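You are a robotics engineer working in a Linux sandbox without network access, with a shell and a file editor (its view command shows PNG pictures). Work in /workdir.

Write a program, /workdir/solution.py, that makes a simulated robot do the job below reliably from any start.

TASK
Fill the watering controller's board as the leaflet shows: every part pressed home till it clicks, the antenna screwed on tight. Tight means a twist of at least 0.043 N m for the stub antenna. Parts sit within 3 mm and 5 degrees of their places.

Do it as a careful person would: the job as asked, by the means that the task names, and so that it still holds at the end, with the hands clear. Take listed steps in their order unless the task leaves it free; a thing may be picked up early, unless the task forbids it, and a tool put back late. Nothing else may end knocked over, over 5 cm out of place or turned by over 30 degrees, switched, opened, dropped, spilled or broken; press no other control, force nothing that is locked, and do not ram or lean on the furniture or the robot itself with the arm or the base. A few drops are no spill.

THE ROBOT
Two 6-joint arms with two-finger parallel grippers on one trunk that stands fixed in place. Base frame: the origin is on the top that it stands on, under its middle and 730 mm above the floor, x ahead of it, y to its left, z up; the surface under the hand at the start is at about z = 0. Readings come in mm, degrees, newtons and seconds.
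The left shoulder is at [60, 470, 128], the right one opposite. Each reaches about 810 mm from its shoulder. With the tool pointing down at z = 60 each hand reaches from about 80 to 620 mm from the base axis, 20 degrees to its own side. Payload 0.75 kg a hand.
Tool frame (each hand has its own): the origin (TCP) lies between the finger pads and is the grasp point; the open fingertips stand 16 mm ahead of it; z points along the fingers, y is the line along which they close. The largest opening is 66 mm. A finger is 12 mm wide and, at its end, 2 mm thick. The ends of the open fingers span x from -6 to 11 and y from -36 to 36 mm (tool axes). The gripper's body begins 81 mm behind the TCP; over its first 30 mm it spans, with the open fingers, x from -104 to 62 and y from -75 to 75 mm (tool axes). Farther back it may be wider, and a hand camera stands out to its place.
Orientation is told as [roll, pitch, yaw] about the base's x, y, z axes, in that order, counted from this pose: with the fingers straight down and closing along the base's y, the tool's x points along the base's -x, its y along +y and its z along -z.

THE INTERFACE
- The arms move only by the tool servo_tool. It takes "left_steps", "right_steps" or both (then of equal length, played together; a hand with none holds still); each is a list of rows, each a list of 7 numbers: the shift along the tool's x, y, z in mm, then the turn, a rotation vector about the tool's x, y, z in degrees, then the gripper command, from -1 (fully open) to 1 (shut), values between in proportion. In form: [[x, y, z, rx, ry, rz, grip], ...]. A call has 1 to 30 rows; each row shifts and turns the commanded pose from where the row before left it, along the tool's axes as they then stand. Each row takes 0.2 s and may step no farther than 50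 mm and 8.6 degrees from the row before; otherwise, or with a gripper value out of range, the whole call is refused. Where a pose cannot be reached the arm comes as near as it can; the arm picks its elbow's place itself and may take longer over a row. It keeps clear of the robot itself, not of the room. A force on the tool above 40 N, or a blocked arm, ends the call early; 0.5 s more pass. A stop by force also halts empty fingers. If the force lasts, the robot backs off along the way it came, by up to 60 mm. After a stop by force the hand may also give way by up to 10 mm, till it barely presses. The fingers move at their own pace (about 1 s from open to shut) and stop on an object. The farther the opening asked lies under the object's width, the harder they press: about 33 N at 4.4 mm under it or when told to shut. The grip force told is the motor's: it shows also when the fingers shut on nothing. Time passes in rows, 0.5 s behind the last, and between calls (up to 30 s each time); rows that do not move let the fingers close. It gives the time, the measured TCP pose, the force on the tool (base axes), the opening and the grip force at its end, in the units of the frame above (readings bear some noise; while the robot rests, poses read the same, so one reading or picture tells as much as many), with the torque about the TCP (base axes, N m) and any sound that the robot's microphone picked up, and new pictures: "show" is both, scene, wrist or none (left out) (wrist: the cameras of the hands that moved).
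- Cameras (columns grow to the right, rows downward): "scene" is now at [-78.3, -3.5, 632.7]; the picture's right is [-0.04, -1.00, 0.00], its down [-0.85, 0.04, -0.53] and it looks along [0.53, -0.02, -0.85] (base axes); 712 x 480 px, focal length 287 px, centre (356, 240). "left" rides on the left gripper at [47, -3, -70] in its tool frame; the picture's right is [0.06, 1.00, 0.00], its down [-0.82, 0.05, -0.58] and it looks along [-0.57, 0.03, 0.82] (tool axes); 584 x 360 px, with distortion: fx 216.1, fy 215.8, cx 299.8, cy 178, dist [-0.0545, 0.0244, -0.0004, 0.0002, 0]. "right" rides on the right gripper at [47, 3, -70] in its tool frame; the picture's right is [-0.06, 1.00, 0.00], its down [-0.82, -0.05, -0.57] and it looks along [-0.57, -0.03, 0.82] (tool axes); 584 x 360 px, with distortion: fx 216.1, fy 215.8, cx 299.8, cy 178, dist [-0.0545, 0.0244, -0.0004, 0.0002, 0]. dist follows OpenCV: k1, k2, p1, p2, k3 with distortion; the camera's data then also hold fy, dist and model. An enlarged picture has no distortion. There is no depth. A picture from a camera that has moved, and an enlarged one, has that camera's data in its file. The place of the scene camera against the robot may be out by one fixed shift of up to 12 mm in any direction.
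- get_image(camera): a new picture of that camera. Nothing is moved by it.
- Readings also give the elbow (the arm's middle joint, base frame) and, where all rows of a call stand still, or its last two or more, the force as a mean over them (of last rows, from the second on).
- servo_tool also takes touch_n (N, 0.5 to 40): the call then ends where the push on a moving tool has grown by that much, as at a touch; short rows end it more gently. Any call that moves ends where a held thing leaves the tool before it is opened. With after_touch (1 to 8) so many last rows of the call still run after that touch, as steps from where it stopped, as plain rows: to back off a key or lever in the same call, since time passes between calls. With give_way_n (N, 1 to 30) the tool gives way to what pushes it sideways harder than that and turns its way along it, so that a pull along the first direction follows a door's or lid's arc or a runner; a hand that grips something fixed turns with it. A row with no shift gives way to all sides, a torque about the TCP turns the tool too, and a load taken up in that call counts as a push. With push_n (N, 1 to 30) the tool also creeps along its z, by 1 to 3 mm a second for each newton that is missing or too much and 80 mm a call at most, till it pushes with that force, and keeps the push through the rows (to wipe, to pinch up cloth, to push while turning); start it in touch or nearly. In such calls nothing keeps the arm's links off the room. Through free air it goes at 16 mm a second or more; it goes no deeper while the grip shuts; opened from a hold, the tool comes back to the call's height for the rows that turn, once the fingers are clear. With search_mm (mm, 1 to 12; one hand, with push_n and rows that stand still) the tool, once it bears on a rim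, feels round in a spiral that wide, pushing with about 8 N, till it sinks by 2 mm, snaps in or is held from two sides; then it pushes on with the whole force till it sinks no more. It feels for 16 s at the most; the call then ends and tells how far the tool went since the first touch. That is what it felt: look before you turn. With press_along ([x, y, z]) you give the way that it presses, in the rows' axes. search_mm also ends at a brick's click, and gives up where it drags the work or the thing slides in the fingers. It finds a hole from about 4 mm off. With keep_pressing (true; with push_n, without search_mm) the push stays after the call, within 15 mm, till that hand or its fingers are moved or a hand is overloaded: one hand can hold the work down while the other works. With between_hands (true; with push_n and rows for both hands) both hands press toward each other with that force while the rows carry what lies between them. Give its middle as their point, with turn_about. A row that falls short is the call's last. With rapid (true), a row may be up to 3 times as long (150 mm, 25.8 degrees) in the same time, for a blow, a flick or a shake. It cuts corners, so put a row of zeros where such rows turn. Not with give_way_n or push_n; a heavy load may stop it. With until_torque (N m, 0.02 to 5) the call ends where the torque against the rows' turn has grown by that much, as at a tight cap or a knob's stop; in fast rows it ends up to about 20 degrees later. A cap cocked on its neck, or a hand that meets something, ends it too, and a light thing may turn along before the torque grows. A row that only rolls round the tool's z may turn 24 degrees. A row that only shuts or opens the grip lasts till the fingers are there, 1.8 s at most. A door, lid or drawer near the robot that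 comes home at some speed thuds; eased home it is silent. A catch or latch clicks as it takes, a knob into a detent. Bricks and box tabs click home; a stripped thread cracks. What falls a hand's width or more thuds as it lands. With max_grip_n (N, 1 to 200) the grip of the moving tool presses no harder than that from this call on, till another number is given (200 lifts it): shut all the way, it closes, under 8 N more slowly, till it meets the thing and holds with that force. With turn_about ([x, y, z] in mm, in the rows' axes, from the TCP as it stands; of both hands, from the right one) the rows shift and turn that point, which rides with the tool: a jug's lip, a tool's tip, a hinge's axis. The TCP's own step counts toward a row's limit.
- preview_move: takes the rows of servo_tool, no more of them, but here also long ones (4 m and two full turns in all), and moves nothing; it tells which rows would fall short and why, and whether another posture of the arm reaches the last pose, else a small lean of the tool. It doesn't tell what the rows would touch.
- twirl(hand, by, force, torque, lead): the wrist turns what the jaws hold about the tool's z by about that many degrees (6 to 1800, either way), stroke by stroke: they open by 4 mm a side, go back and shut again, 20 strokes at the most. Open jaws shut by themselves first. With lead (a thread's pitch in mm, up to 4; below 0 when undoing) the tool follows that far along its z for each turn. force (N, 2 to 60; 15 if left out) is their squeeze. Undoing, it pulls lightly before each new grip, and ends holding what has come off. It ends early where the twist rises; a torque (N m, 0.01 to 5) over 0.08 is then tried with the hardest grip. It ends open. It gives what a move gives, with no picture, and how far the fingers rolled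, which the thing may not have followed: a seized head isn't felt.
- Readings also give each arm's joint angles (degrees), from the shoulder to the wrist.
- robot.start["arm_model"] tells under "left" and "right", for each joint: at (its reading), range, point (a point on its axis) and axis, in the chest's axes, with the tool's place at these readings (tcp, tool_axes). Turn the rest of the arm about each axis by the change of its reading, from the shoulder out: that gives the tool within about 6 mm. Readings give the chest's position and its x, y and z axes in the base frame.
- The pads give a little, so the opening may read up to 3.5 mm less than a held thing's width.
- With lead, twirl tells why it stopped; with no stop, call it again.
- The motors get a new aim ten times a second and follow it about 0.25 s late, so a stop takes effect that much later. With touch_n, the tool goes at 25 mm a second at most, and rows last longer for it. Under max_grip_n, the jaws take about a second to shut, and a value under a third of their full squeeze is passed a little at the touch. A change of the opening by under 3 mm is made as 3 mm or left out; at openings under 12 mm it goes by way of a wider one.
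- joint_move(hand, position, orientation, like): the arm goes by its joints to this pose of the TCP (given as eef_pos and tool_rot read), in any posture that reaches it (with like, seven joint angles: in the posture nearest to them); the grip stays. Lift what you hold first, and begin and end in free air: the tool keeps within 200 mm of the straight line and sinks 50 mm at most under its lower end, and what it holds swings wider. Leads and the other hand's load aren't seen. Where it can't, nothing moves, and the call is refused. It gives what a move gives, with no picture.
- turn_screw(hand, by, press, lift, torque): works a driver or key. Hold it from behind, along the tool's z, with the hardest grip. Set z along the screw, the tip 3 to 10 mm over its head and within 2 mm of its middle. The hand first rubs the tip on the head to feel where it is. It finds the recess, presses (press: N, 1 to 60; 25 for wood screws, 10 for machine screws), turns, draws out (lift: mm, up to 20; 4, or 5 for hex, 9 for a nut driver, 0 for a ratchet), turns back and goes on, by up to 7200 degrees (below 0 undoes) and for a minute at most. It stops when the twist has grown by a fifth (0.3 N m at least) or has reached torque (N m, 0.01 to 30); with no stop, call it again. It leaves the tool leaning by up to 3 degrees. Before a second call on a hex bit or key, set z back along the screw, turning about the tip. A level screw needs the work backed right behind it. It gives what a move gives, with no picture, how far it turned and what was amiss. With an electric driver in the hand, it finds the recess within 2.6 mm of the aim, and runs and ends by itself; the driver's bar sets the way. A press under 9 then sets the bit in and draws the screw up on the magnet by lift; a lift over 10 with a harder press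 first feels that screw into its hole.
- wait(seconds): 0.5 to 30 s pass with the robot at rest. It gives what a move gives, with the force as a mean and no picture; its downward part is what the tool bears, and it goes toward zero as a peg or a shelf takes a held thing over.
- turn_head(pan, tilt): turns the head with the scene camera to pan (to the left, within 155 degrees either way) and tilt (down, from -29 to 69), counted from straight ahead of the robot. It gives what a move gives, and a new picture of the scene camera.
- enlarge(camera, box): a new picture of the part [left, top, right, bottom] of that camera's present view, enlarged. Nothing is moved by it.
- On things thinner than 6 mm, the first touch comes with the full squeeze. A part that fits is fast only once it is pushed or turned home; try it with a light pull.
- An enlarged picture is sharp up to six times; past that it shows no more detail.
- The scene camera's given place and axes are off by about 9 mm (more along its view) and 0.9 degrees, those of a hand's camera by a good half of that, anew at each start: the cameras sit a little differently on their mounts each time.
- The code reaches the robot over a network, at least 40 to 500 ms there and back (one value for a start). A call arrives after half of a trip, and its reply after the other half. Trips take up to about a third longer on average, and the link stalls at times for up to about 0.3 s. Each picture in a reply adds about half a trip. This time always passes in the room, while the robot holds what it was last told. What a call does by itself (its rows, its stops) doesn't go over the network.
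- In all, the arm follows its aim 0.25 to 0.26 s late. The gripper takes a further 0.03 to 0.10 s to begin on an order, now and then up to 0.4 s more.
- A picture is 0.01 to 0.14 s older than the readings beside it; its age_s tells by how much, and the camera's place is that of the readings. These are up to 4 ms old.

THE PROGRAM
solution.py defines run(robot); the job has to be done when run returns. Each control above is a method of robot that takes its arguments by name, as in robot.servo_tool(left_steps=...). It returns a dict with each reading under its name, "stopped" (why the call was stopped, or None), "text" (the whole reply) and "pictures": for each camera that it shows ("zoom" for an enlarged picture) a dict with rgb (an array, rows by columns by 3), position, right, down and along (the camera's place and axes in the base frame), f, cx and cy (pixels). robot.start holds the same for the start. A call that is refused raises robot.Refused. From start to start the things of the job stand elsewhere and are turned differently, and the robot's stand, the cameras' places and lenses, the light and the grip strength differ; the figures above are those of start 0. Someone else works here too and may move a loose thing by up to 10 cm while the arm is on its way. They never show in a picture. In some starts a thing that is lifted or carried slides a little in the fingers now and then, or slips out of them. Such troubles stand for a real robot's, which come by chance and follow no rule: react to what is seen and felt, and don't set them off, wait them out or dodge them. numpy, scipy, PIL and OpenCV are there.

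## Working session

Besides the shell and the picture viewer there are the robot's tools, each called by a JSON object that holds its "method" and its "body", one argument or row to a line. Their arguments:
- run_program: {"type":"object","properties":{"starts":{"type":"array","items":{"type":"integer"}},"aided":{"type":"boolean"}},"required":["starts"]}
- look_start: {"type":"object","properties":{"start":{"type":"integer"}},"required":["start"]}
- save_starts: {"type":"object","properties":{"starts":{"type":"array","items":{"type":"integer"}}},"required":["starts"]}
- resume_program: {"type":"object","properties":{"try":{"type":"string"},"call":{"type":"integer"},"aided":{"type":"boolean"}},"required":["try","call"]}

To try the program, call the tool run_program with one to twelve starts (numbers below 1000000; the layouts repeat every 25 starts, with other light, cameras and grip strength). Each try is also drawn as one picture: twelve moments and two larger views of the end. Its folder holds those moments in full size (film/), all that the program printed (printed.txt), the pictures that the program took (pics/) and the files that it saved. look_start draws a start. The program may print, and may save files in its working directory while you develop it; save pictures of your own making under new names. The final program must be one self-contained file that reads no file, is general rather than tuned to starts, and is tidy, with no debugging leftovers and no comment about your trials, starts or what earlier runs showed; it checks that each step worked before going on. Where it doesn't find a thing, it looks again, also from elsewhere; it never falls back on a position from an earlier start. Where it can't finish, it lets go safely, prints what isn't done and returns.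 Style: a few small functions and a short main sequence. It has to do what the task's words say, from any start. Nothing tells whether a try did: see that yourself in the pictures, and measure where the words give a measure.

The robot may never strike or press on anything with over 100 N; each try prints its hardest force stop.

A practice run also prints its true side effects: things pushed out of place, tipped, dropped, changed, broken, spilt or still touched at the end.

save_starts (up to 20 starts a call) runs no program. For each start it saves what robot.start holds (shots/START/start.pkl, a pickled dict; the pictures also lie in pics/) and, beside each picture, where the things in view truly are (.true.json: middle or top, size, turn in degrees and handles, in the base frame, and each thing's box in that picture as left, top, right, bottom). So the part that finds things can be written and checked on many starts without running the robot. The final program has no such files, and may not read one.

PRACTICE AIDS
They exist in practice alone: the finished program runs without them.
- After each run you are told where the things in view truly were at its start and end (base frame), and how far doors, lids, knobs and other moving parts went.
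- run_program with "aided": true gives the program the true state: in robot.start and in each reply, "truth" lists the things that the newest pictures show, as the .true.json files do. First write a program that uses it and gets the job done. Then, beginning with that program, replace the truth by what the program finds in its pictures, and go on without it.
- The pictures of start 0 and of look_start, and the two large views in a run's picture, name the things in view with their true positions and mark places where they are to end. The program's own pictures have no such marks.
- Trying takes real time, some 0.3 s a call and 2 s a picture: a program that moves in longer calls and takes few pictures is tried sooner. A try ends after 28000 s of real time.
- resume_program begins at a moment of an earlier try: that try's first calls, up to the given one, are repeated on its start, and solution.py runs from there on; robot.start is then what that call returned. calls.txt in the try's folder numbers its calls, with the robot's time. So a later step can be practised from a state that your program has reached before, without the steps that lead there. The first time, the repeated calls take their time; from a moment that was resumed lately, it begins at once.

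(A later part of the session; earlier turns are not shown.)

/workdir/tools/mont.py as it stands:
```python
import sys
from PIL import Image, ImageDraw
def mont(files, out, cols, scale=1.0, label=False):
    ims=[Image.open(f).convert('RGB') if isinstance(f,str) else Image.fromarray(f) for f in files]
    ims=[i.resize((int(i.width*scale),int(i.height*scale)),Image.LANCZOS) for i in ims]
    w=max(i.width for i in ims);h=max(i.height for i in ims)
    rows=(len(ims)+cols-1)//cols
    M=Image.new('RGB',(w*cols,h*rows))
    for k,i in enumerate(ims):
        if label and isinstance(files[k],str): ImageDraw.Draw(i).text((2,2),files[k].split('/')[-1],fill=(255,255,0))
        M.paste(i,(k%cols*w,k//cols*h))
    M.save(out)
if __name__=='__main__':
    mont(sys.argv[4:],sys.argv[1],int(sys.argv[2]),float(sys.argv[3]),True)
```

View /workdir/runs/014_start28/film.png

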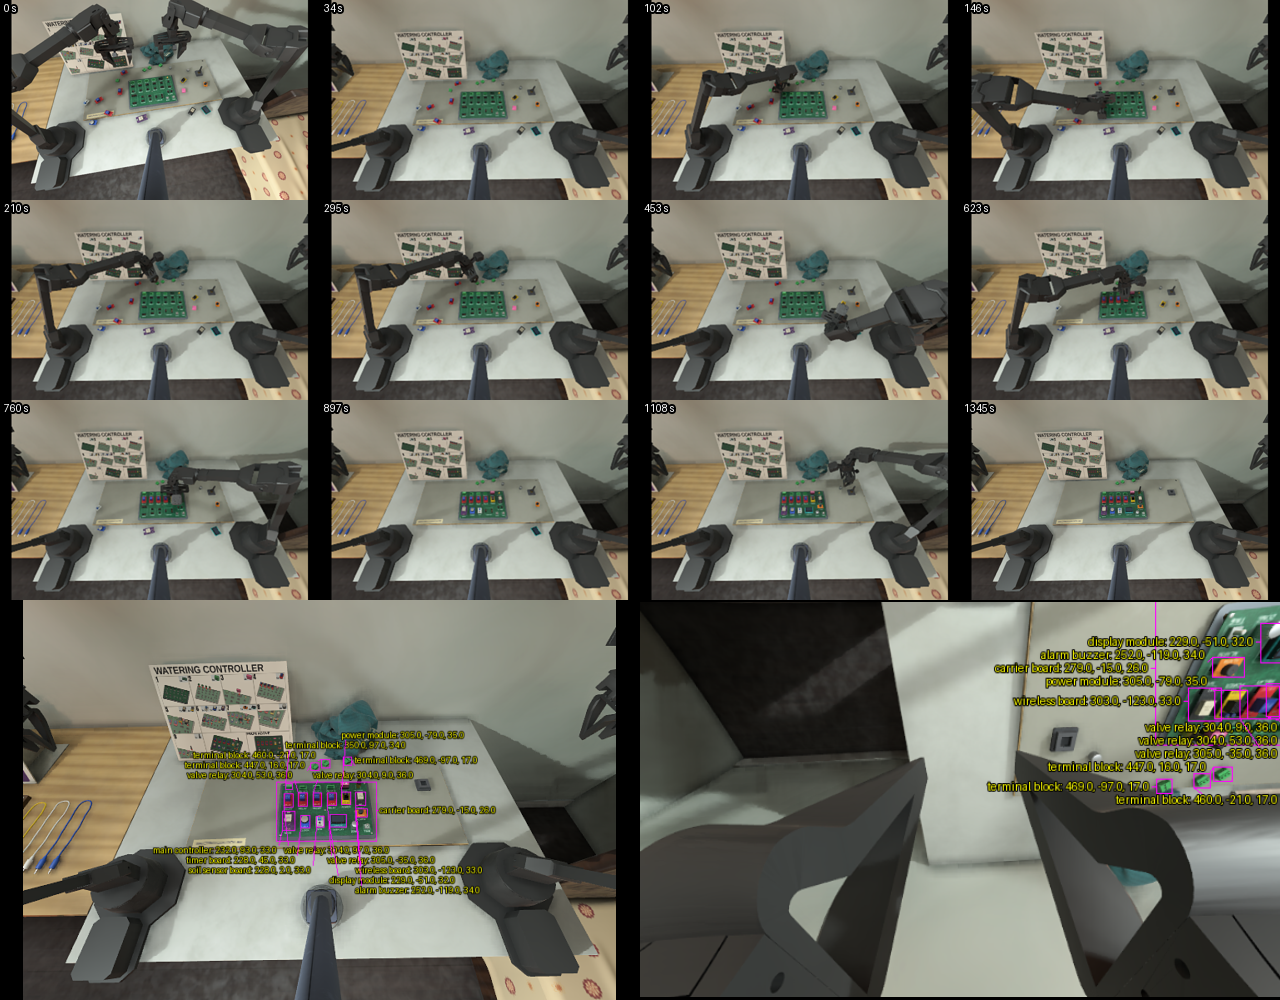

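```bash
cd /workdir && python tools/mont.py tmp/a.png 4 0.45 runs/004_start0/pics/*zoom.png runs/005_start0/pics/00[4-7]_zoom.png
```

```text
(no output)
```

View /workdir/tmp/a.png

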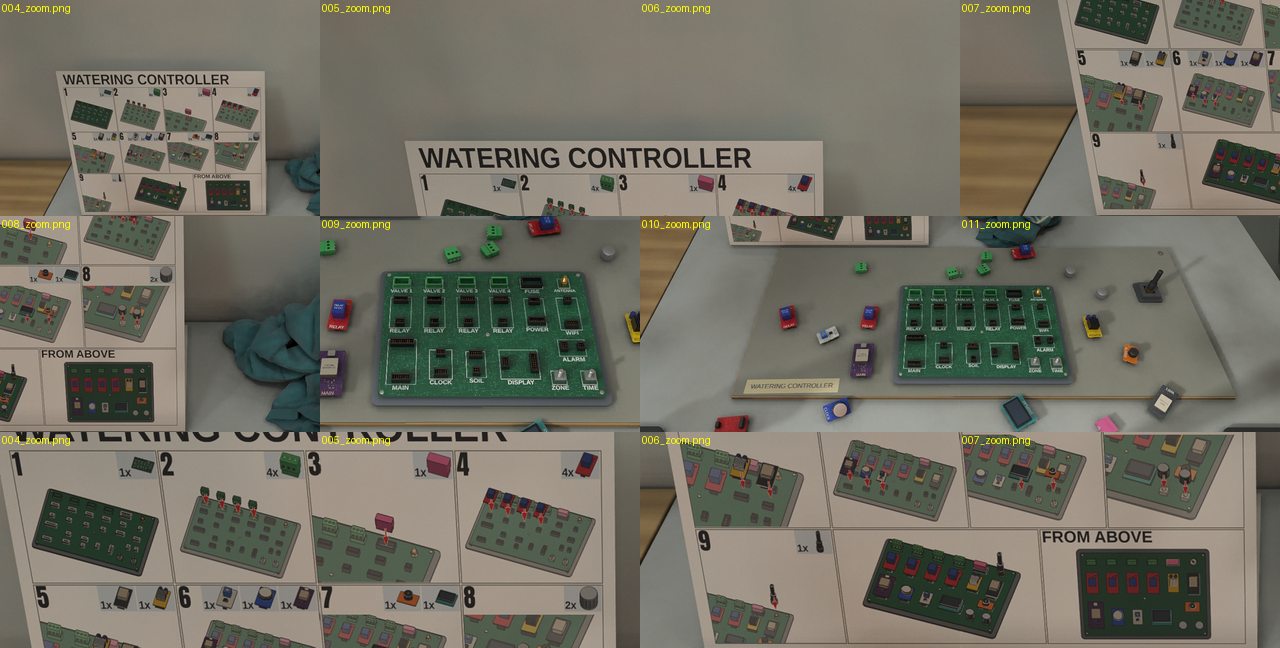

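```bash
cd /workdir && ls runs/005_start0/pics runs/006_start0/pics | tr '\n' ' '; python - <<'E'
import cv2,numpy as np
a=cv2.imread('/workdir/runs/005_start0/pics/004_zoom.png'); b=cv2.imread('/workdir/runs/005_start0/pics/007_zoom.png')
c=[a[30:230,380:712],b[200:400,0:332]]
d=cv2.imread('/workdir/runs/005_start0/pics/005_zoom.png'); c.append(d[130:330,0:332]); c.append(cv2.imread('/workdir/runs/005_start0/pics/006_zoom.png')[210:410,380:712])
c=[cv2.resize(x,None,fx=2.2,fy=2.2,interpolation=cv2.INTER_CUBIC) for x in c]
cv2.imwrite('/workdir/tmp/a.png',np.clip(np.vstack([np.hstack(c[:2]),np.hstack(c[2:])])*1.5,0,255))
E
```

```text
runs/005_start0/pics: 000_left.json 000_left.png 000_right.json 000_right.png 000_scene.json 000_scene.png 003_scene.json 003_scene.png 004_zoom.json 004_zoom.png 005_zoom.json 005_zoom.png 006_zoom.json 006_zoom.png 007_zoom.json 007_zoom.png 009_left.json 009_left.png 010_zoom.json 010_zoom.png 011_zoom.json 011_zoom.png 012_zoom.json 012_zoom.png 013_zoom.json 013_zoom.png 014_zoom.json 014_zoom.png 015_zoom.json 015_zoom.png  runs/006_start0/pics: 000_left.json 000_left.png 000_right.json 000_right.png 000_scene.json 000_scene.png 002_scene.json 002_scene.png 004_zoom.json 004_zoom.png 006_zoom.json 006_zoom.png 009_zoom.json 009_zoom.png [ WARN:0@0.108] global loadsave.cpp:1063 imwrite_ Unsupported depth image for selected encoder is fallbacked to CV_8U.
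```

View /workdir/tmp/a.png

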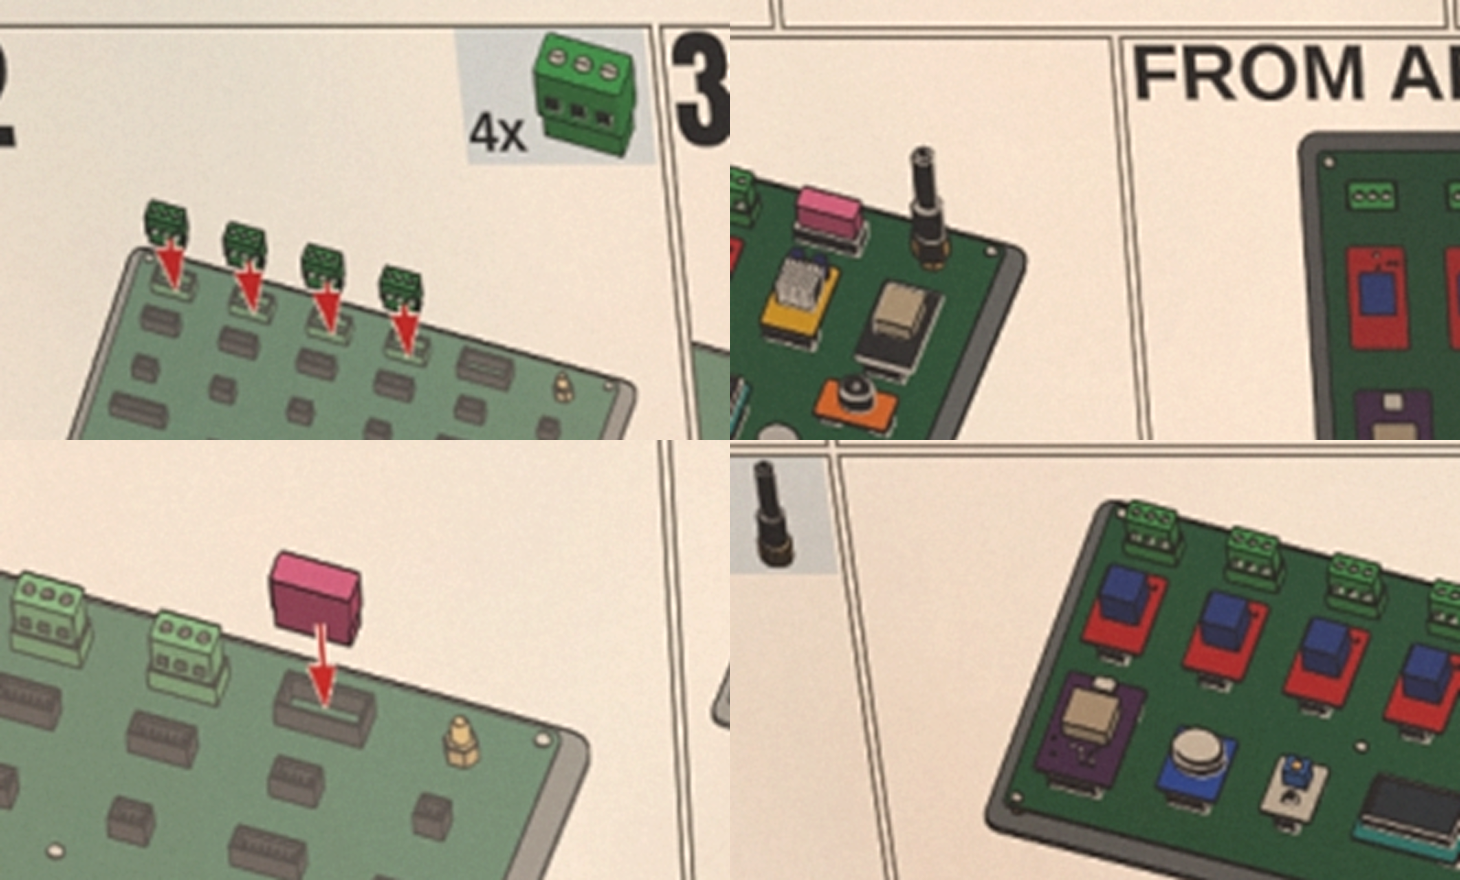

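```bash
cd /workdir && grep -v "^$" runs/014_start28/log.txt | awk 'NR>38' | head -48 | cut -c1-200
```

```text
49 63s found soil board [254.1 370.5  20.7] 0.92 0.83 602.01
49 63s found knob [ 433.  -158.8   19.3] 0.61 0.63 169.97
49 63s found knob [ 396.7 -272.2   19.3] 0.54 0.54 123.25
49 63s ===== terminal block [-112.   72.] [385.1 193.6  17.3]
49 63s plan left 78 20.00 lean 40.01 50.00 to [386.  248.   11.1] 0.00 cost 12.22
51 102s sight terminal block 0.91 567.01 moved [ 0.1  0.6 -0.5] 179.92 tilt 89.67 drop -0.50 #1
51 102s plan left 41 20.00 lean 39.67 50.00 to [345.4  95.4  24. ] 0.00 cost 7.97
53 109s sight terminal block 0.89 709.08 moved [-0.1 -0.4  0.1] 0.66 tilt 90.31 drop 0.00 #2
53 109s plan left 191 20.00 lean 40.31 50.00 to [345.4  95.4  24. ] 0.00 cost 9.05
55 116s sight terminal block 0.91 568.44 moved [ 0.   0.3 -0.5] 0.60 tilt 89.71 drop -0.50 #3
55 116s plan left 191 20.00 lean 39.71 50.00 to [345.4  95.4  24. ] 0.00 cost 7.41
58 121s at part [-0.5  0.2  0.1]
59 122s gripped 18.90 20.00 [-1.   0.9 -0.1]
61 123s held 0.88 [ 0.2 -0.  -0.3  0.3  0.2 -0.1] gap 18.90 #4
64 136s held 0.85 [ 0.1 -0.2 -0.4  0.5 -0.1  0.1] gap 18.90 #5
64 136s seat 0.81 199.13 [-0.7 -0.4 -0.  -0.1  0.2 -0.1] #6
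66 138s held 0.78 [-0.9 -0.2 -1.2  0.3 -4.9  0.3] gap 18.90 #7
66 138s seat 0.84 237.25 [-0.3  0.2 -0.3  0.1 -0.  -0. ] #8
66 138s over [-0.1 -2.5 12.7 -5.   0.3 -0.1] [ 2.6 12.7]
68 139s held 0.81 [ 1.  -0.   1.   0.2  4.9 -0. ] gap 18.90 #9
68 139s seat 0.86 211.33 [-0.1 -0.2  0.1 -0.1 -0.1 -0.1] #10
68 139s over [-0.9  0.4 12.9  4.8  0.2  0.3] [ 1.1 12.9]
69 141s over [-0.2 -0.6 12.8 -0.   0.  -0.1] [ 0.6 12.8]
70 143s down [ 1.2  1.5  8.2  0.7 -0.8  0.3] [-8.5  7.4 15.4]
71 144s push 4 [330.6  94.6  54.6] [-6.3  7.2 18.9]
72 145s push 8 [330.6  94.6  54.5] [-7.3  2.9 24. ]
73 146s push 12 [330.7  94.7  54.4] [-6.6  7.3 26.3]
74 147s push 16 [330.7  94.6  53.8] [-4.5  7.2 30.1]
75 148s   reply servo_tool heard: snap
75 148s push 20 [329.3  96.3  45.2] [-0.2 -0.5 27. ]
76 149s   reply servo_tool heard: pop
76 149s home [-0.2 -0.2 -1.4 -0.3 -0.7  0.4]
77 149s held 0.70 [ 2.4  0.  -1.6 -0.4  2.  -0. ] gap 18.90 #11
77 149s seat 0.79 267.20 [0.2 0.1 0.3 0.  0.2 0. ] #12
78 151s   reply servo_tool heard: snap
79 152s ===== terminal block [-68.  72.] [442.9  14.9  17.3]
81 158s sight terminal block 0.89 708.97 moved [-0.   0.6 -0. ] 179.92 tilt 90.24 drop 0.00 #13
81 158s TROUBLE no way to get the terminal block to its place
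83 163s ===== terminal block [-68.  72.] [442.9  15.5  17.3]
85 166s sight terminal block 0.90 694.00 moved [-0.1 -0.   0. ] 0.25 tilt 90.35 drop 0.00 #14
85 166s TROUBLE no way to get the terminal block to its place
87 171s ===== terminal block [-68.  72.] [442.9  15.5  17.3]
89 173s sight terminal block 0.89 700.97 moved [ 0.3 -0.1  0. ] 0.13 tilt 90.34 drop 0.00 #15
89 173s TROUBLE no way to get the terminal block to its place
91 178s ===== terminal block [-68.  72.] [443.2  15.4  17.3]
93 181s sight terminal block 0.89 690.64 moved [-0.5  0.1  0. ] 0.08 tilt 90.31 drop 0.00 #16
93 181s TROUBLE no way to get the terminal block to its place
95 185s ===== terminal block [-68.  72.] [442.7  15.5  17.3]
```

```bash
cd /workdir && for s in 26 28; do echo $s; grep -E "=====|down|heard|twirl|stopped|short" runs/014_start$s/log.txt | awk '{k=$3 $4; if($3=="====="){ if(k==last) next; last=k} print}' | cut -c1-330 | sed 's/reply servo_tool//' | head -60; done
```

```text
26
49 64s ===== terminal block [-112.   72.] [454.8  -6.4  17.5]
241 422s ===== fuse [64. 72.] [ 233.6 -319.7   17.6]
242 429s    right hand out of reach, approached as far as the arm can: row 30 (row 30: the arm would meet the robot's body; short by 4.0 mm and 2.0 degrees)
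280 498s down [0.  0.1 5.4 0.3 0.1 0.3] [ 2.1  2.3 12.7]
282 500s    heard: snap
286 504s ===== relay [-112.   26.] [293.4 327.8  23.5]
303 542s down [ 0.3  0.2  1.9  0.   0.  -0.1] [ 1.4 -1.6  9.2]
308 548s    heard: snap
329 581s down [ 0.7  0.7  7.4  0.3 -0.4  0.2] [ 0.6  0.4 16.6]
336 589s    stopped in row 2 (left hand): the force on the tool passed its limit at 41 N (the readings are from after the stop); the commanded pose is now the measured one
336 589s push stopped
345 599s down [-0.1 -0.3  1.7  0.3 -0.  -0.2] [0.4 1.  7.8]
350 604s    heard: snap
373 635s down [ 0.3 -0.1  2.2  0.   0.   0.4] [ 4.9 -7.1 12.7]
377 640s    heard: snap
398 667s down [ 0.6 -0.2  7.8  0.1 -0.   0.1] [ 0.4 -4.  16.3]
405 675s    stopped in row 2 (left hand): the force on the tool passed its limit at 41 N (the readings are from after the stop); the commanded pose is now the measured one
405 675s push stopped
411 682s down [ 0.9  0.   8.   0.3 -0.4 -0.1] [ 1.5 -4.7 16.3]
416 688s    heard: snap
420 692s ===== wireless board [108.  24.] [120.1 -23.    9.1]
442 732s down [ 0.2  0.3  7.4  0.   0.2 -0.2] [-4.  -6.  16.7]
445 735s    heard: snap
449 739s ===== power module [64. 26.] [ 448.8 -219.3   23. ]
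467 773s down [-0.1 -0.3  1.5  0.2  0.3  0.2] [ 1.1 -0.8  7.4]
470 776s    heard: snap
474 780s ===== soil board [-17. -50.] [171.1 267.9  20.9]
488 808s down [ 0.1 -0.2  2.  -0.1  0.  -0.1] [ 2.8 -7.8 11.5]
491 811s    heard: snap
495 815s ===== clock board [-60. -50.] [181.1 381.   20.2]
500 826s    left hand out of reach, approached as far as the arm can: row 2 (row 2: the arm would meet the robot's body; short by 4.0 mm and 0.0 degrees)
501 827s    left hand out of reach, approached as far as the arm can: row 1 (row 1: the arm would meet the robot's body; short by 4.0 mm and 0.0 degrees)
640 1087s ===== main controller [-108.  -46.] [117.7 160.3  10.6]
655 1115s down [-0.5  0.2  2.4 -0.2 -0.2 -0. ] [ 1.  -1.3  5.4]
659 1119s    heard: snap
663 1124s ===== alarm [104. -27.] [ 233.7 -206.9   20.7]
680 1153s down [-0.5  0.2  2.   0.1  0.1 -0.1] [-0.5  1.3  7.1]
683 1156s    heard: snap
687 1160s ===== display [ 36. -50.] [ 104.1 -167.1    8.7]
701 1185s down [-0.2 -0.3  1.5  0.2 -0.  -0.3] [0.7 1.9 6.1]
705 1189s    heard: snap
709 1193s ===== knob [ 82. -68.] [444.6  79.6  19.6]
1407 3645s down [-0.7 -0.9  3.5 -0.1  0.   0. ] [ 1.4 -0.6 15. ]
1423 3664s    stopped in row 3 (right hand): the force on the tool passed its limit at 47 N (the readings are from after the stop); the commanded pose is now the measured one
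1423 3664s TROUBLE stopped in row 3 (right hand): the force on the tool passed its limit at 47 N (the readings are from after the stop); the commanded pose is now the measured one
1435 3690s ===== antenna [108.  73.] [ 349.1 -334.9   47.3]
1453 3720s down [-0.6  0.5  3.  -0.1 -0.  -0.1] [0.7 1.  9.6]
1454 3776s   reply twirl 
1454 3776s twirl [  0.   -0.5 -15.1  -2.9   1.8 -93. ] fingers rolled: 8.0 | strokes: 2 | stopped: the twist at the wrist rose to the torque asked for
1456 3864s   reply twirl 
1456 3864s twirl [  5.7  -7.2 -16.    0.2   1.4  51.1] fingers rolled: 48.0 | strokes: 3 | stopped: the twist at the wrist rose to the torque asked for
28
49 63s ===== terminal block [-112.   72.] [385.1 193.6  17.3]
70 143s down [ 1.2  1.5  8.2  0.7 -0.8  0.3] [-8.5  7.4 15.4]
75 148s    heard: snap
76 149s    heard: pop
78 151s    heard: snap
223 400s ===== fuse [64. 72.] [ 247.2 -207.1   17.2]
265 493s down [-0.4  0.3  6.9  0.   0.3  0. ] [-0.7 -1.9 12.1]
266 494s    heard: snap
270 499s ===== relay [-112.   26.] [257.8 297.4  23.1]
288 530s down [ 0.3  0.2  2.2 -0.1 -0.4 -0.1] [ 1.1 -1.2  5.7]
292 534s    heard: snap
313 561s down [-0.3  0.1  2.  -0.1 -0.1 -0.2] [-5.5  9.4  5. ]
318 566s    heard: snap
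339 591s down [-0.   0.1  1.7  0.2 -0.1  0.2] [ 1.7 -3.5  8.4]
344 597s    heard: snap
365 629s down [-0.3  0.   2.   0.1 -0.1  0.2] [ 4.9 -8.3 10.3]
370 634s    heard: snap
374 638s ===== wireless board [108.  24.] [ 113.8 -223.7    9.2]
392 668s down [-0.5 -0.2  7.7  0.1  0.3 -0.1] [-0.3 -0.4 18.7]
396 673s    heard: snap
400 677s ===== power module [64. 26.] [ 318.7 -222.1   22.6]
435 754s down [-0.7 -0.1  7.2 -0.   0.3  0.1] [ 1.2  1.8 15.8]
438 757s    heard: snap
442 762s ===== soil board [-17. -50.] [254.1 370.5  20.7]
460 792s down [ 0.1  0.1  2.1  0.3 -0.3 -0.1] [ 2.8 -7.8 10.9]
463 795s    heard: snap
467 800s ===== clock board [-60. -50.] [130.  322.5   9. ]
472 811s    left hand out of reach, approached as far as the arm can: row 2 (row 2: the arm would meet the robot's body; short by 4.0 mm and 0.0 degrees)
473 812s    left hand out of reach, approached as far as the arm can: row 1 (row 1: the arm would meet the robot's body; short by 4.0 mm and 0.0 degrees)
483 826s    left hand out of reach, approached as far as the arm can: row 6 (row 6: the arm would meet the robot's body; short by 5.0 mm and 0.0 degrees)
484 827s    left hand out of reach, approached as far as the arm can: row 1 (row 1: the arm would meet the robot's body; short by 5.0 mm and 0.0 degrees)
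506 854s down [-0.4 -0.3  2.1  0.   0.1 -0.2] [-0.2 -0.1  7.9]
508 856s    heard: snap
512 861s ===== main controller [-108.  -46.] [113.6  58.8   9.3]
525 883s down [-0.1  0.2  1.6  0.  -0.2 -0.3] [ 1.2 -3.1 10.9]
528 886s    heard: snap
532 890s ===== alarm [104. -27.] [ 269.4 -349.9   20.6]
546 916s down [-0.3  0.1  1.6 -0.   0.1 -0.1] [ 1.2  2.8 13.7]
549 919s    heard: snap
553 923s ===== display [ 36. -50.] [ 110.1 -303.6    8.4]
569 949s down [ 0.2 -0.3  1.4  0.2 -0.   0. ] [2.1 3.  9.1]
571 951s    heard: snap
575 956s ===== knob [ 82. -68.] [ 433.  -158.8   19.3]
595 983s down [ 2.3 -0.3  2.9  0.  -0.3 -0.1] [ 0.  -0.7 14.4]
613 1002s down [ 0.3 -1.5  3.  -0.3 -0.2  0.3] [0.  0.4 9.8]
620 1010s    heard: snap
674 1181s ===== antenna [108.  73.] [ 362.3 -335.6   47.1]
693 1215s down [-0.4  0.9  2.6 -0.1  0.1 -0.1] [ 2.3  2.8 12.8]
694 1318s twirl [  -1.3    7.8  -10.8   -0.2    0.8 -164.2] fingers rolled: 495.0 | strokes: 7
696 1334s   reply twirl 
696 1334s twirl [ -0.8   1.1 -11.7   1.2  -0.9 130.7] fingers rolled: 39.0 | strokes: 2 | stopped: the twist at the wrist rose to the torque asked for
```

```bash
cd /workdir && wc -l src/*.py && cat src/a_geom.py src/b_shapes.py
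```

```text
  158 src/a_geom.py
  135 src/b_shapes.py
  263 src/c_vision.py
   94 src/d_kine.py
  180 src/e_robot.py
  105 src/f_calibrate.py
  127 src/g_search.py
  157 src/h_plan.py
   96 src/i_bench.py
  304 src/j_work.py
 1619 total
"""Fill the watering controller's board in the leaflet's order.

Every thing is described by a few convex solids. Pictures are fitted to these shapes,
which gives each pose against the camera; grips and moves are planned on the same
shapes. Lengths are in mm, poses are 4 x 4 matrices, and a_b is the pose of b in a.
"""
import functools
import itertools
from dataclasses import dataclass, field

import cv2
import numpy as np
from numpy.linalg import inv, norm
from scipy.optimize import least_squares
from scipy.spatial import ConvexHull
from scipy.spatial.transform import Rotation


# ---------------------------------------------------------------- poses

UP = np.array([0, 0, 1.0])


def pose(at=(0, 0, 0), turn=np.eye(3)):
    T = np.eye(4)
    T[:3, :3], T[:3, 3] = turn, at
    return T


def rot(vector):
    """Rotation matrix of a rotation vector in degrees."""
    return cv2.Rodrigues(np.radians(np.array(vector, float)))[0]


def rotvec(R):
    return Rotation.from_matrix(R[:3, :3]).as_rotvec(degrees=True)


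def apply(T, points):
    return np.asarray(points, float) @ T[:3, :3].T + T[:3, 3]


def shifted(T, by):
    return pose(T[:3, 3] + by, T[:3, :3])


def offset(A, B):
    """The shift and the turn that take pose B to pose A."""
    return np.r_[A[:3, 3] - B[:3, 3], rotvec(A[:3, :3] @ B[:3, :3].T)]


def nudged(T, by):
    return pose(T[:3, 3] + by[:3], rot(by[3:]) @ T[:3, :3])


def apart(A, B):
    """Distance and angle between two poses."""
    return norm(offset(A, B).reshape(2, 3), axis=1)


def unit(v):
    return v / np.maximum(norm(v, axis=-1, keepdims=True), 1e-9)


def turn_onto(a, b):
    """The smallest rotation that takes direction a to direction b."""
    axis = np.cross(a, b)
    angle = np.degrees(np.arctan2(norm(axis), np.dot(a, b)))
    return rot(angle * (unit(axis) if norm(axis) > 1e-6 else np.array([1.0, 0, 0])))


def sigmoid(x):
    return 0.5 + 0.5 * np.tanh(0.5 * x)


# ---------------------------------------------------------------- solids

class Solid:
    """The convex hull of some corners, in one colour. Marks along its edges serve the fits."""

    def __init__(self, corners, colour, marked=True):
        self.corners, self.colour, self.marked = np.array(corners, float), colour, marked
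        hull = ConvexHull(self.corners)
        self.planes, face = np.unique(hull.equations.round(5) + 0.0, axis=0, return_inverse=True)
        edges = [(*np.delete(hull.simplices[i], k), face[i], face[j])
                 for i, near in enumerate(hull.neighbors) for k, j in enumerate(near)
                 if i < j and face[i] != face[j]]
        self.ends, sides = np.array(edges)[:, :2], np.array(edges)[:, 2:]
        self.sides = self.planes[sides, :3]
        self.middle = (self.corners.min(0) + self.corners.max(0)) / 2
        self.radius = norm(self.corners - self.middle, axis=1).max()

    def moved(self, T):
        other = object.__new__(Solid)
        other.__dict__.update(self.__dict__)
        normals = self.planes[:, :3] @ T[:3, :3].T
        other.planes = np.c_[normals, self.planes[:, 3] - normals @ T[:3, 3]]
        other.corners, other.middle = apply(T, self.corners), apply(T, self.middle)
        other.sides = self.sides @ T[:3, :3].T
        return other

    def marks(self, spacing):
        """Points along the edges: the edge of each and the share of the way along it."""
        length = norm(self.corners[self.ends[:, 1]] - self.corners[self.ends[:, 0]], axis=1)
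        count = np.maximum(np.round(length / spacing).astype(int), 1)
        edge = np.repeat(np.arange(len(count)), count)
        return edge, (np.arange(count.sum()) - (np.cumsum(count) - count)[edge] + 0.5) / count[edge]

    def along(self, edge, share):
        a, b = self.corners[self.ends[edge, 0]], self.corners[self.ends[edge, 1]]
        return a + (b - a) * share[:, None], b - a

    def distance(self, points):
        """Signed distance of points from the solid (a lower bound near its corners)."""
        return (points @ self.planes[:, :3].T + self.planes[:, 3]).max(-1)


def prism(outline, z0, z1, colour, marked=True):
    return Solid([(x, y, z) for z in (z0, z1) for x, y in outline], colour, marked)


def box(x, y, width, depth, z0, z1, colour, corner=0.0, marked=True):
    """A box around (x, y); its upright edges may be rounded with the radius `corner`."""
    outline = []
    for k, (sx, sy) in enumerate(((1, 1), (-1, 1), (-1, -1), (1, -1))):
        for angle in np.radians(90 * k + np.array([0, 30, 60, 90] if corner else [0])):
            outline.append((x + sx * (width / 2 - corner) + corner * np.cos(angle),
                            y + sy * (depth / 2 - corner) + corner * np.sin(angle)))
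    return prism(outline, z0, z1, colour, marked)


def disc(x, y, across, z0, z1, colour, marked=True):
    angles = np.radians(np.arange(0, 360, 15))
    radius = across / 2 * 1.005
    return prism(np.c_[x + radius * np.cos(angles), y + radius * np.sin(angles)], z0, z1, colour, marked)


def edge_points(solids, spacing):
    return np.vstack([s.along(*s.marks(spacing))[0] for s in solids] + [s.corners for s in solids])


def moved(solids, T):
    return [s.moved(T) for s in solids]


def cast(solids, eye, rays):
    """For unit rays from the eye: the solid that each meets first (or -1) and how far off."""
    first, depth = np.full(len(rays), -1), np.full(len(rays), np.inf)
    for k, s in enumerate(solids):
        to = s.middle - eye
        near = np.flatnonzero(rays @ to > np.sqrt(max(to @ to - s.radius ** 2, 0)) - 1e-6)
        if len(near):
            slope = s.planes[:, :3] @ rays[near].T + 1e-12
            reach = -(s.planes[:, :3] @ eye + s.planes[:, 3])[:, None] / slope
            enter = np.where(slope < 0, reach, 0).max(0)
            hit = (enter < np.where(slope > 0, reach, np.inf).min(0)) & (enter < depth[near])
            first[near[hit]], depth[near[hit]] = k, enter[hit]
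    return first, depth


# ---------------------------------------------------------------- the kit

# Tinted surfaces: hue, least strength, spread of hue.
HUES = {'red': (20, 0.5, 20), 'blue': (-102, 0.45, 25), 'indigo': (-80, 0.4, 38), 'green': (162, 0.4, 22),
        'purple': (-65, 0.25, 24), 'yellow': (75, 0.5, 14), 'teal': (-145, 0.35, 22), 'orange': (50, 0.65, 15),
        'pink': (-2, 0.3, 20), 'board': (180, 0.25, 30), 'brass': (65, 0.4, 20)}
# Grey surfaces: range of brightness, most tinge, and how well any tone may suit them in glare.
GREYS = {'black': (-9, -0.55, 0.55, 0), 'dark': (-9, -0.2, 0.45, 0), 'light': (-0.3, 9, 0.3, 0.1),
         'bright': (0.1, 9, 0.35, 0.3), 'grey': (-9, 9, 0.35, 0), 'gloss': (-9, -0.4, 0.3, 0.4),
         'steel': (-0.8, 9, 0.5, 0.5), 'shade': (-9, -0.12, 0.3, 0.4),
         'plain': (-0.4, 9, 0.25, 0.3), 'screen': (-9, -0.4, 9, 0.5), 'any': (-9, 9, 9, 1)}

BOARD_TOP, MAT_TOP = 24.0, 11.0
PLUG = 8.0  # height of a plug, which is also how deep it goes home
DECK = 9.6  # top of a module's circuit board


def resting_poses(solids):
    """The poses in which a shape lies on level ground at z = 0, each with its tipping angle."""
    corners = np.vstack([s.corners for s in solids])
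    weight = np.average([s.middle for s in solids], 0, [ConvexHull(s.corners).volume for s in solids])
    rests = []
    for plane in Solid(corners, 'any').planes:
        T = pose(-plane[3] * UP, turn_onto(plane[:3], -UP))
        points, centre = apply(T, corners), apply(T, weight)
        foot = points[points[:, 2] < 0.02, :2] - centre[:2]
        if np.linalg.svd(foot - foot.mean(0))[1][-1] > 0.5:
            margin = np.degrees(np.arctan2(-ConvexHull(foot).equations[:, 2].max(), centre[2]))
            if margin > 3:
                rests.append((T, margin))
    return sorted(rests, key=lambda rest: -rest[0][2, 2])


@dataclass
class Kind:
    """A kind of part. Its frame has z up from the plug's tip, and is the board's once seated."""
    solids: list
    holds: list  # the solids that may be gripped, first the one by which it is pressed home
    seats: list
    outline: tuple
    sockets: list
    colour: str
    depth: float = PLUG  # how far it goes down from where it meets its socket
    sits: float = 0.0  # height over the board once it is home
    round: bool = False

    def __post_init__(self):
        self.handle, self.corners = self.holds[0], np.vstack([s.corners for s in self.solids])
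        self.middle = (self.corners.min(0) + self.corners.max(0)) / 2
        self.radius = norm(self.corners - self.middle, axis=1).max()
        self.skin = edge_points(self.solids, 4)
        self.rests = resting_poses(self.solids)
        if self.round:
            self.rests = list({round(rest[0][2, 2], 1): rest for rest in self.rests}.values())


def module(size, colour, pins, seats, handle, *others):
    """A circuit board with a plug under each end; `pins` counts their columns, near end first."""
    plugs, sockets = [], []
    for side, count in zip((-1, 1), pins):
        offset, length = side * (max(size) / 2 - 5.5), count * 2.54 + 0.3
        x, y, w, d = (0, offset, length, 5.1) if size[1] > size[0] else (offset, 0, 5.1, length)
        plugs.append(box(x, y, w, d, 0, PLUG, 'black'))
        sockets.append(box(x, y, w + 4.2, d + 4.2, 0, 8.2, 'black'))
    solids = [box(0, 0, *size, PLUG, DECK, colour, 1.5), handle, *others, *plugs]
    return Kind(solids, [handle, solids[0]], seats, np.add(size, 1.6), sockets, colour)


def block(body, plug, colour, socket, seats, outline, *others):
    handle = box(0, 0, *body, plug[2], 21, colour, 1.0)
    return Kind([handle, box(0, 0, *plug[:2], 0, plug[2], colour), *others], [handle], seats, outline,
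                [box(0, 0, plug[0] + 4.3, plug[1] + 4.3, 0, plug[2] + 0.2, socket)], colour, plug[2])


def label(x, y, width, depth):
    return box(x, y, width, depth, DECK, DECK + 0.02, 'any', marked=False)


def lid(x, y, width, depth, top):
    return box(x, y, width, depth, top - 0.05, top + 0.02, 'bright', 1.2, marked=False)


COLUMNS = (-112, -68, -24, 20)
KNOB, SLEEVE = disc(0, 0, 19.3, 0, 16, 'shade'), disc(0, 0, 12.6, 13, 30, 'dark')
KINDS = {
    'terminal block': block((20, 12), (18, 9, 8), 'green', 'green', [(x, 72) for x in COLUMNS], (23.6, 14.6),
                            *(box(x, -6, 3.5, 0.1, 10.6, 14.5, 'dark') for x in (-6, 0, 6))),
    'fuse': block((26, 12), (24, 10, 9), 'pink', 'black', [(64, 72)], (29.6, 15.6)),
    'relay': module((26, 46), 'red', (3, 6), [(x, 26) for x in COLUMNS],
                    box(0, 2, 15.5, 19, DECK, 23.6, 'indigo'), label(0, -19, 19, 5)),
    'wireless board': module((26, 48), 'gloss', (5, 2), [(108, 24)],
                             box(0, 4, 17, 22, DECK, 17.6, 'steel', 1.2), lid(0, 4, 17, 22, 17.6),
                             label(0, -20, 14, 5)),
    'power module': module((24, 42), 'yellow', (7, 4), [(64, 26)], box(0, 1, 16, 16, DECK, 22.6, 'black'),
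                           disc(-5, 15, 7, DECK, 19.4, 'blue'), disc(5, 15, 7, DECK, 19.4, 'blue')),
    'soil board': module((22, 34), 'light', (2, 5), [(-17, -50)], box(0, 6, 10, 10, DECK, 18.6, 'blue'),
                         box(0, -5.4, 5, 5, DECK, 10.8, 'black')),
    'clock board': module((26, 38), 'blue', (5, 3), [(-60, -50)], disc(0, 4, 23, DECK, 15.1, 'black'),
                          disc(0, 4, 20, 15.1, 17.5, 'any'), label(0, -15, 21, 5)),
    'main controller': module((34, 60), 'purple', (7, 10), [(-108, -46)],
                              box(0, 4, 20, 22, DECK, 17.6, 'steel', 1.2), lid(0, 4, 20, 22, 17.6),
                              box(0, 25, 9, 7.5, DECK, 12.8, 'grey', 1.2)),
    'alarm': module((32, 22), 'orange', (3, 2), [(104, -27)], disc(0, 2.5, 14.9, DECK, 18.4, 'screen'),
                    label(0, -7.5, 20, 4)),
    'display': module((46, 38), 'teal', (5, 9), [(36, -50)], box(0, 2.5, 40, 27, DECK, 16.2, 'screen')),
    'knob': Kind([KNOB, disc(0, 0, 19.3, 16, 16.02, 'light', False), disc(0, 0, 14, 16, 16.04, 'plain', False)],
                 [KNOB], [(82, -68), (118, -68)], (17.6, 17.6),
                 [box(0, 0, 13, 13, 0, 6.5, 'light'), disc(0, 0, 5.8, 6.5, 16.7, 'light')], 'grey', 9.2, 7.5, True),
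    'antenna': Kind([disc(0, 0, 15.8, 0, 13, 'brass'), SLEEVE, disc(0, 0, 8.6, 30, 62, 'dark')], [SLEEVE], [(108, 73)],
                    (15.6, 15.6), [disc(0, 0, 9.4, 0, 7, 'brass', False), disc(0, 0, 6.3, 7, 14, 'brass', False)],
                    'black', 6, 8, True),
}


def board_solids():
    """The empty carrier board; its frame lies on the green face, x right and y away from the robot."""
    solids = [box(0, 0, 270, 184, -1.6, 0, 'board', 4), box(0, 0, 286, 200, -11.6, -7.6, 'any', 10, False)]
    for kind in KINDS.values():
        w, d = kind.outline
        for x, y in kind.seats:
            solids += moved(kind.sockets, pose((x, y, 0)))
            for side in (-1, 1):
                solids += [box(x + side * w / 2, y, 0.02, d, 0, 0.01, 'line'),
                           box(x, y + side * d / 2, w, 0.02, 0, 0.01, 'line')]
    return solids


BOARD = board_solids()
MAT = [box(0, 0, 800, 320, -MAT_TOP, 0, 'any')]
HOLDER = [box(0, 0, 44, 44, 0, 4, 'dark', 3), box(0, 0, 33.5, 33.5, 4, 14, 'dark')]
IN_HOLDER = pose((0, 0, 4))
KINDS['holder'] = Kind(HOLDER + moved(KINDS['antenna'].solids, IN_HOLDER), HOLDER, [], (), [], 'dark')
KINDS['holder'].rests = KINDS['holder'].rests[:1]
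```

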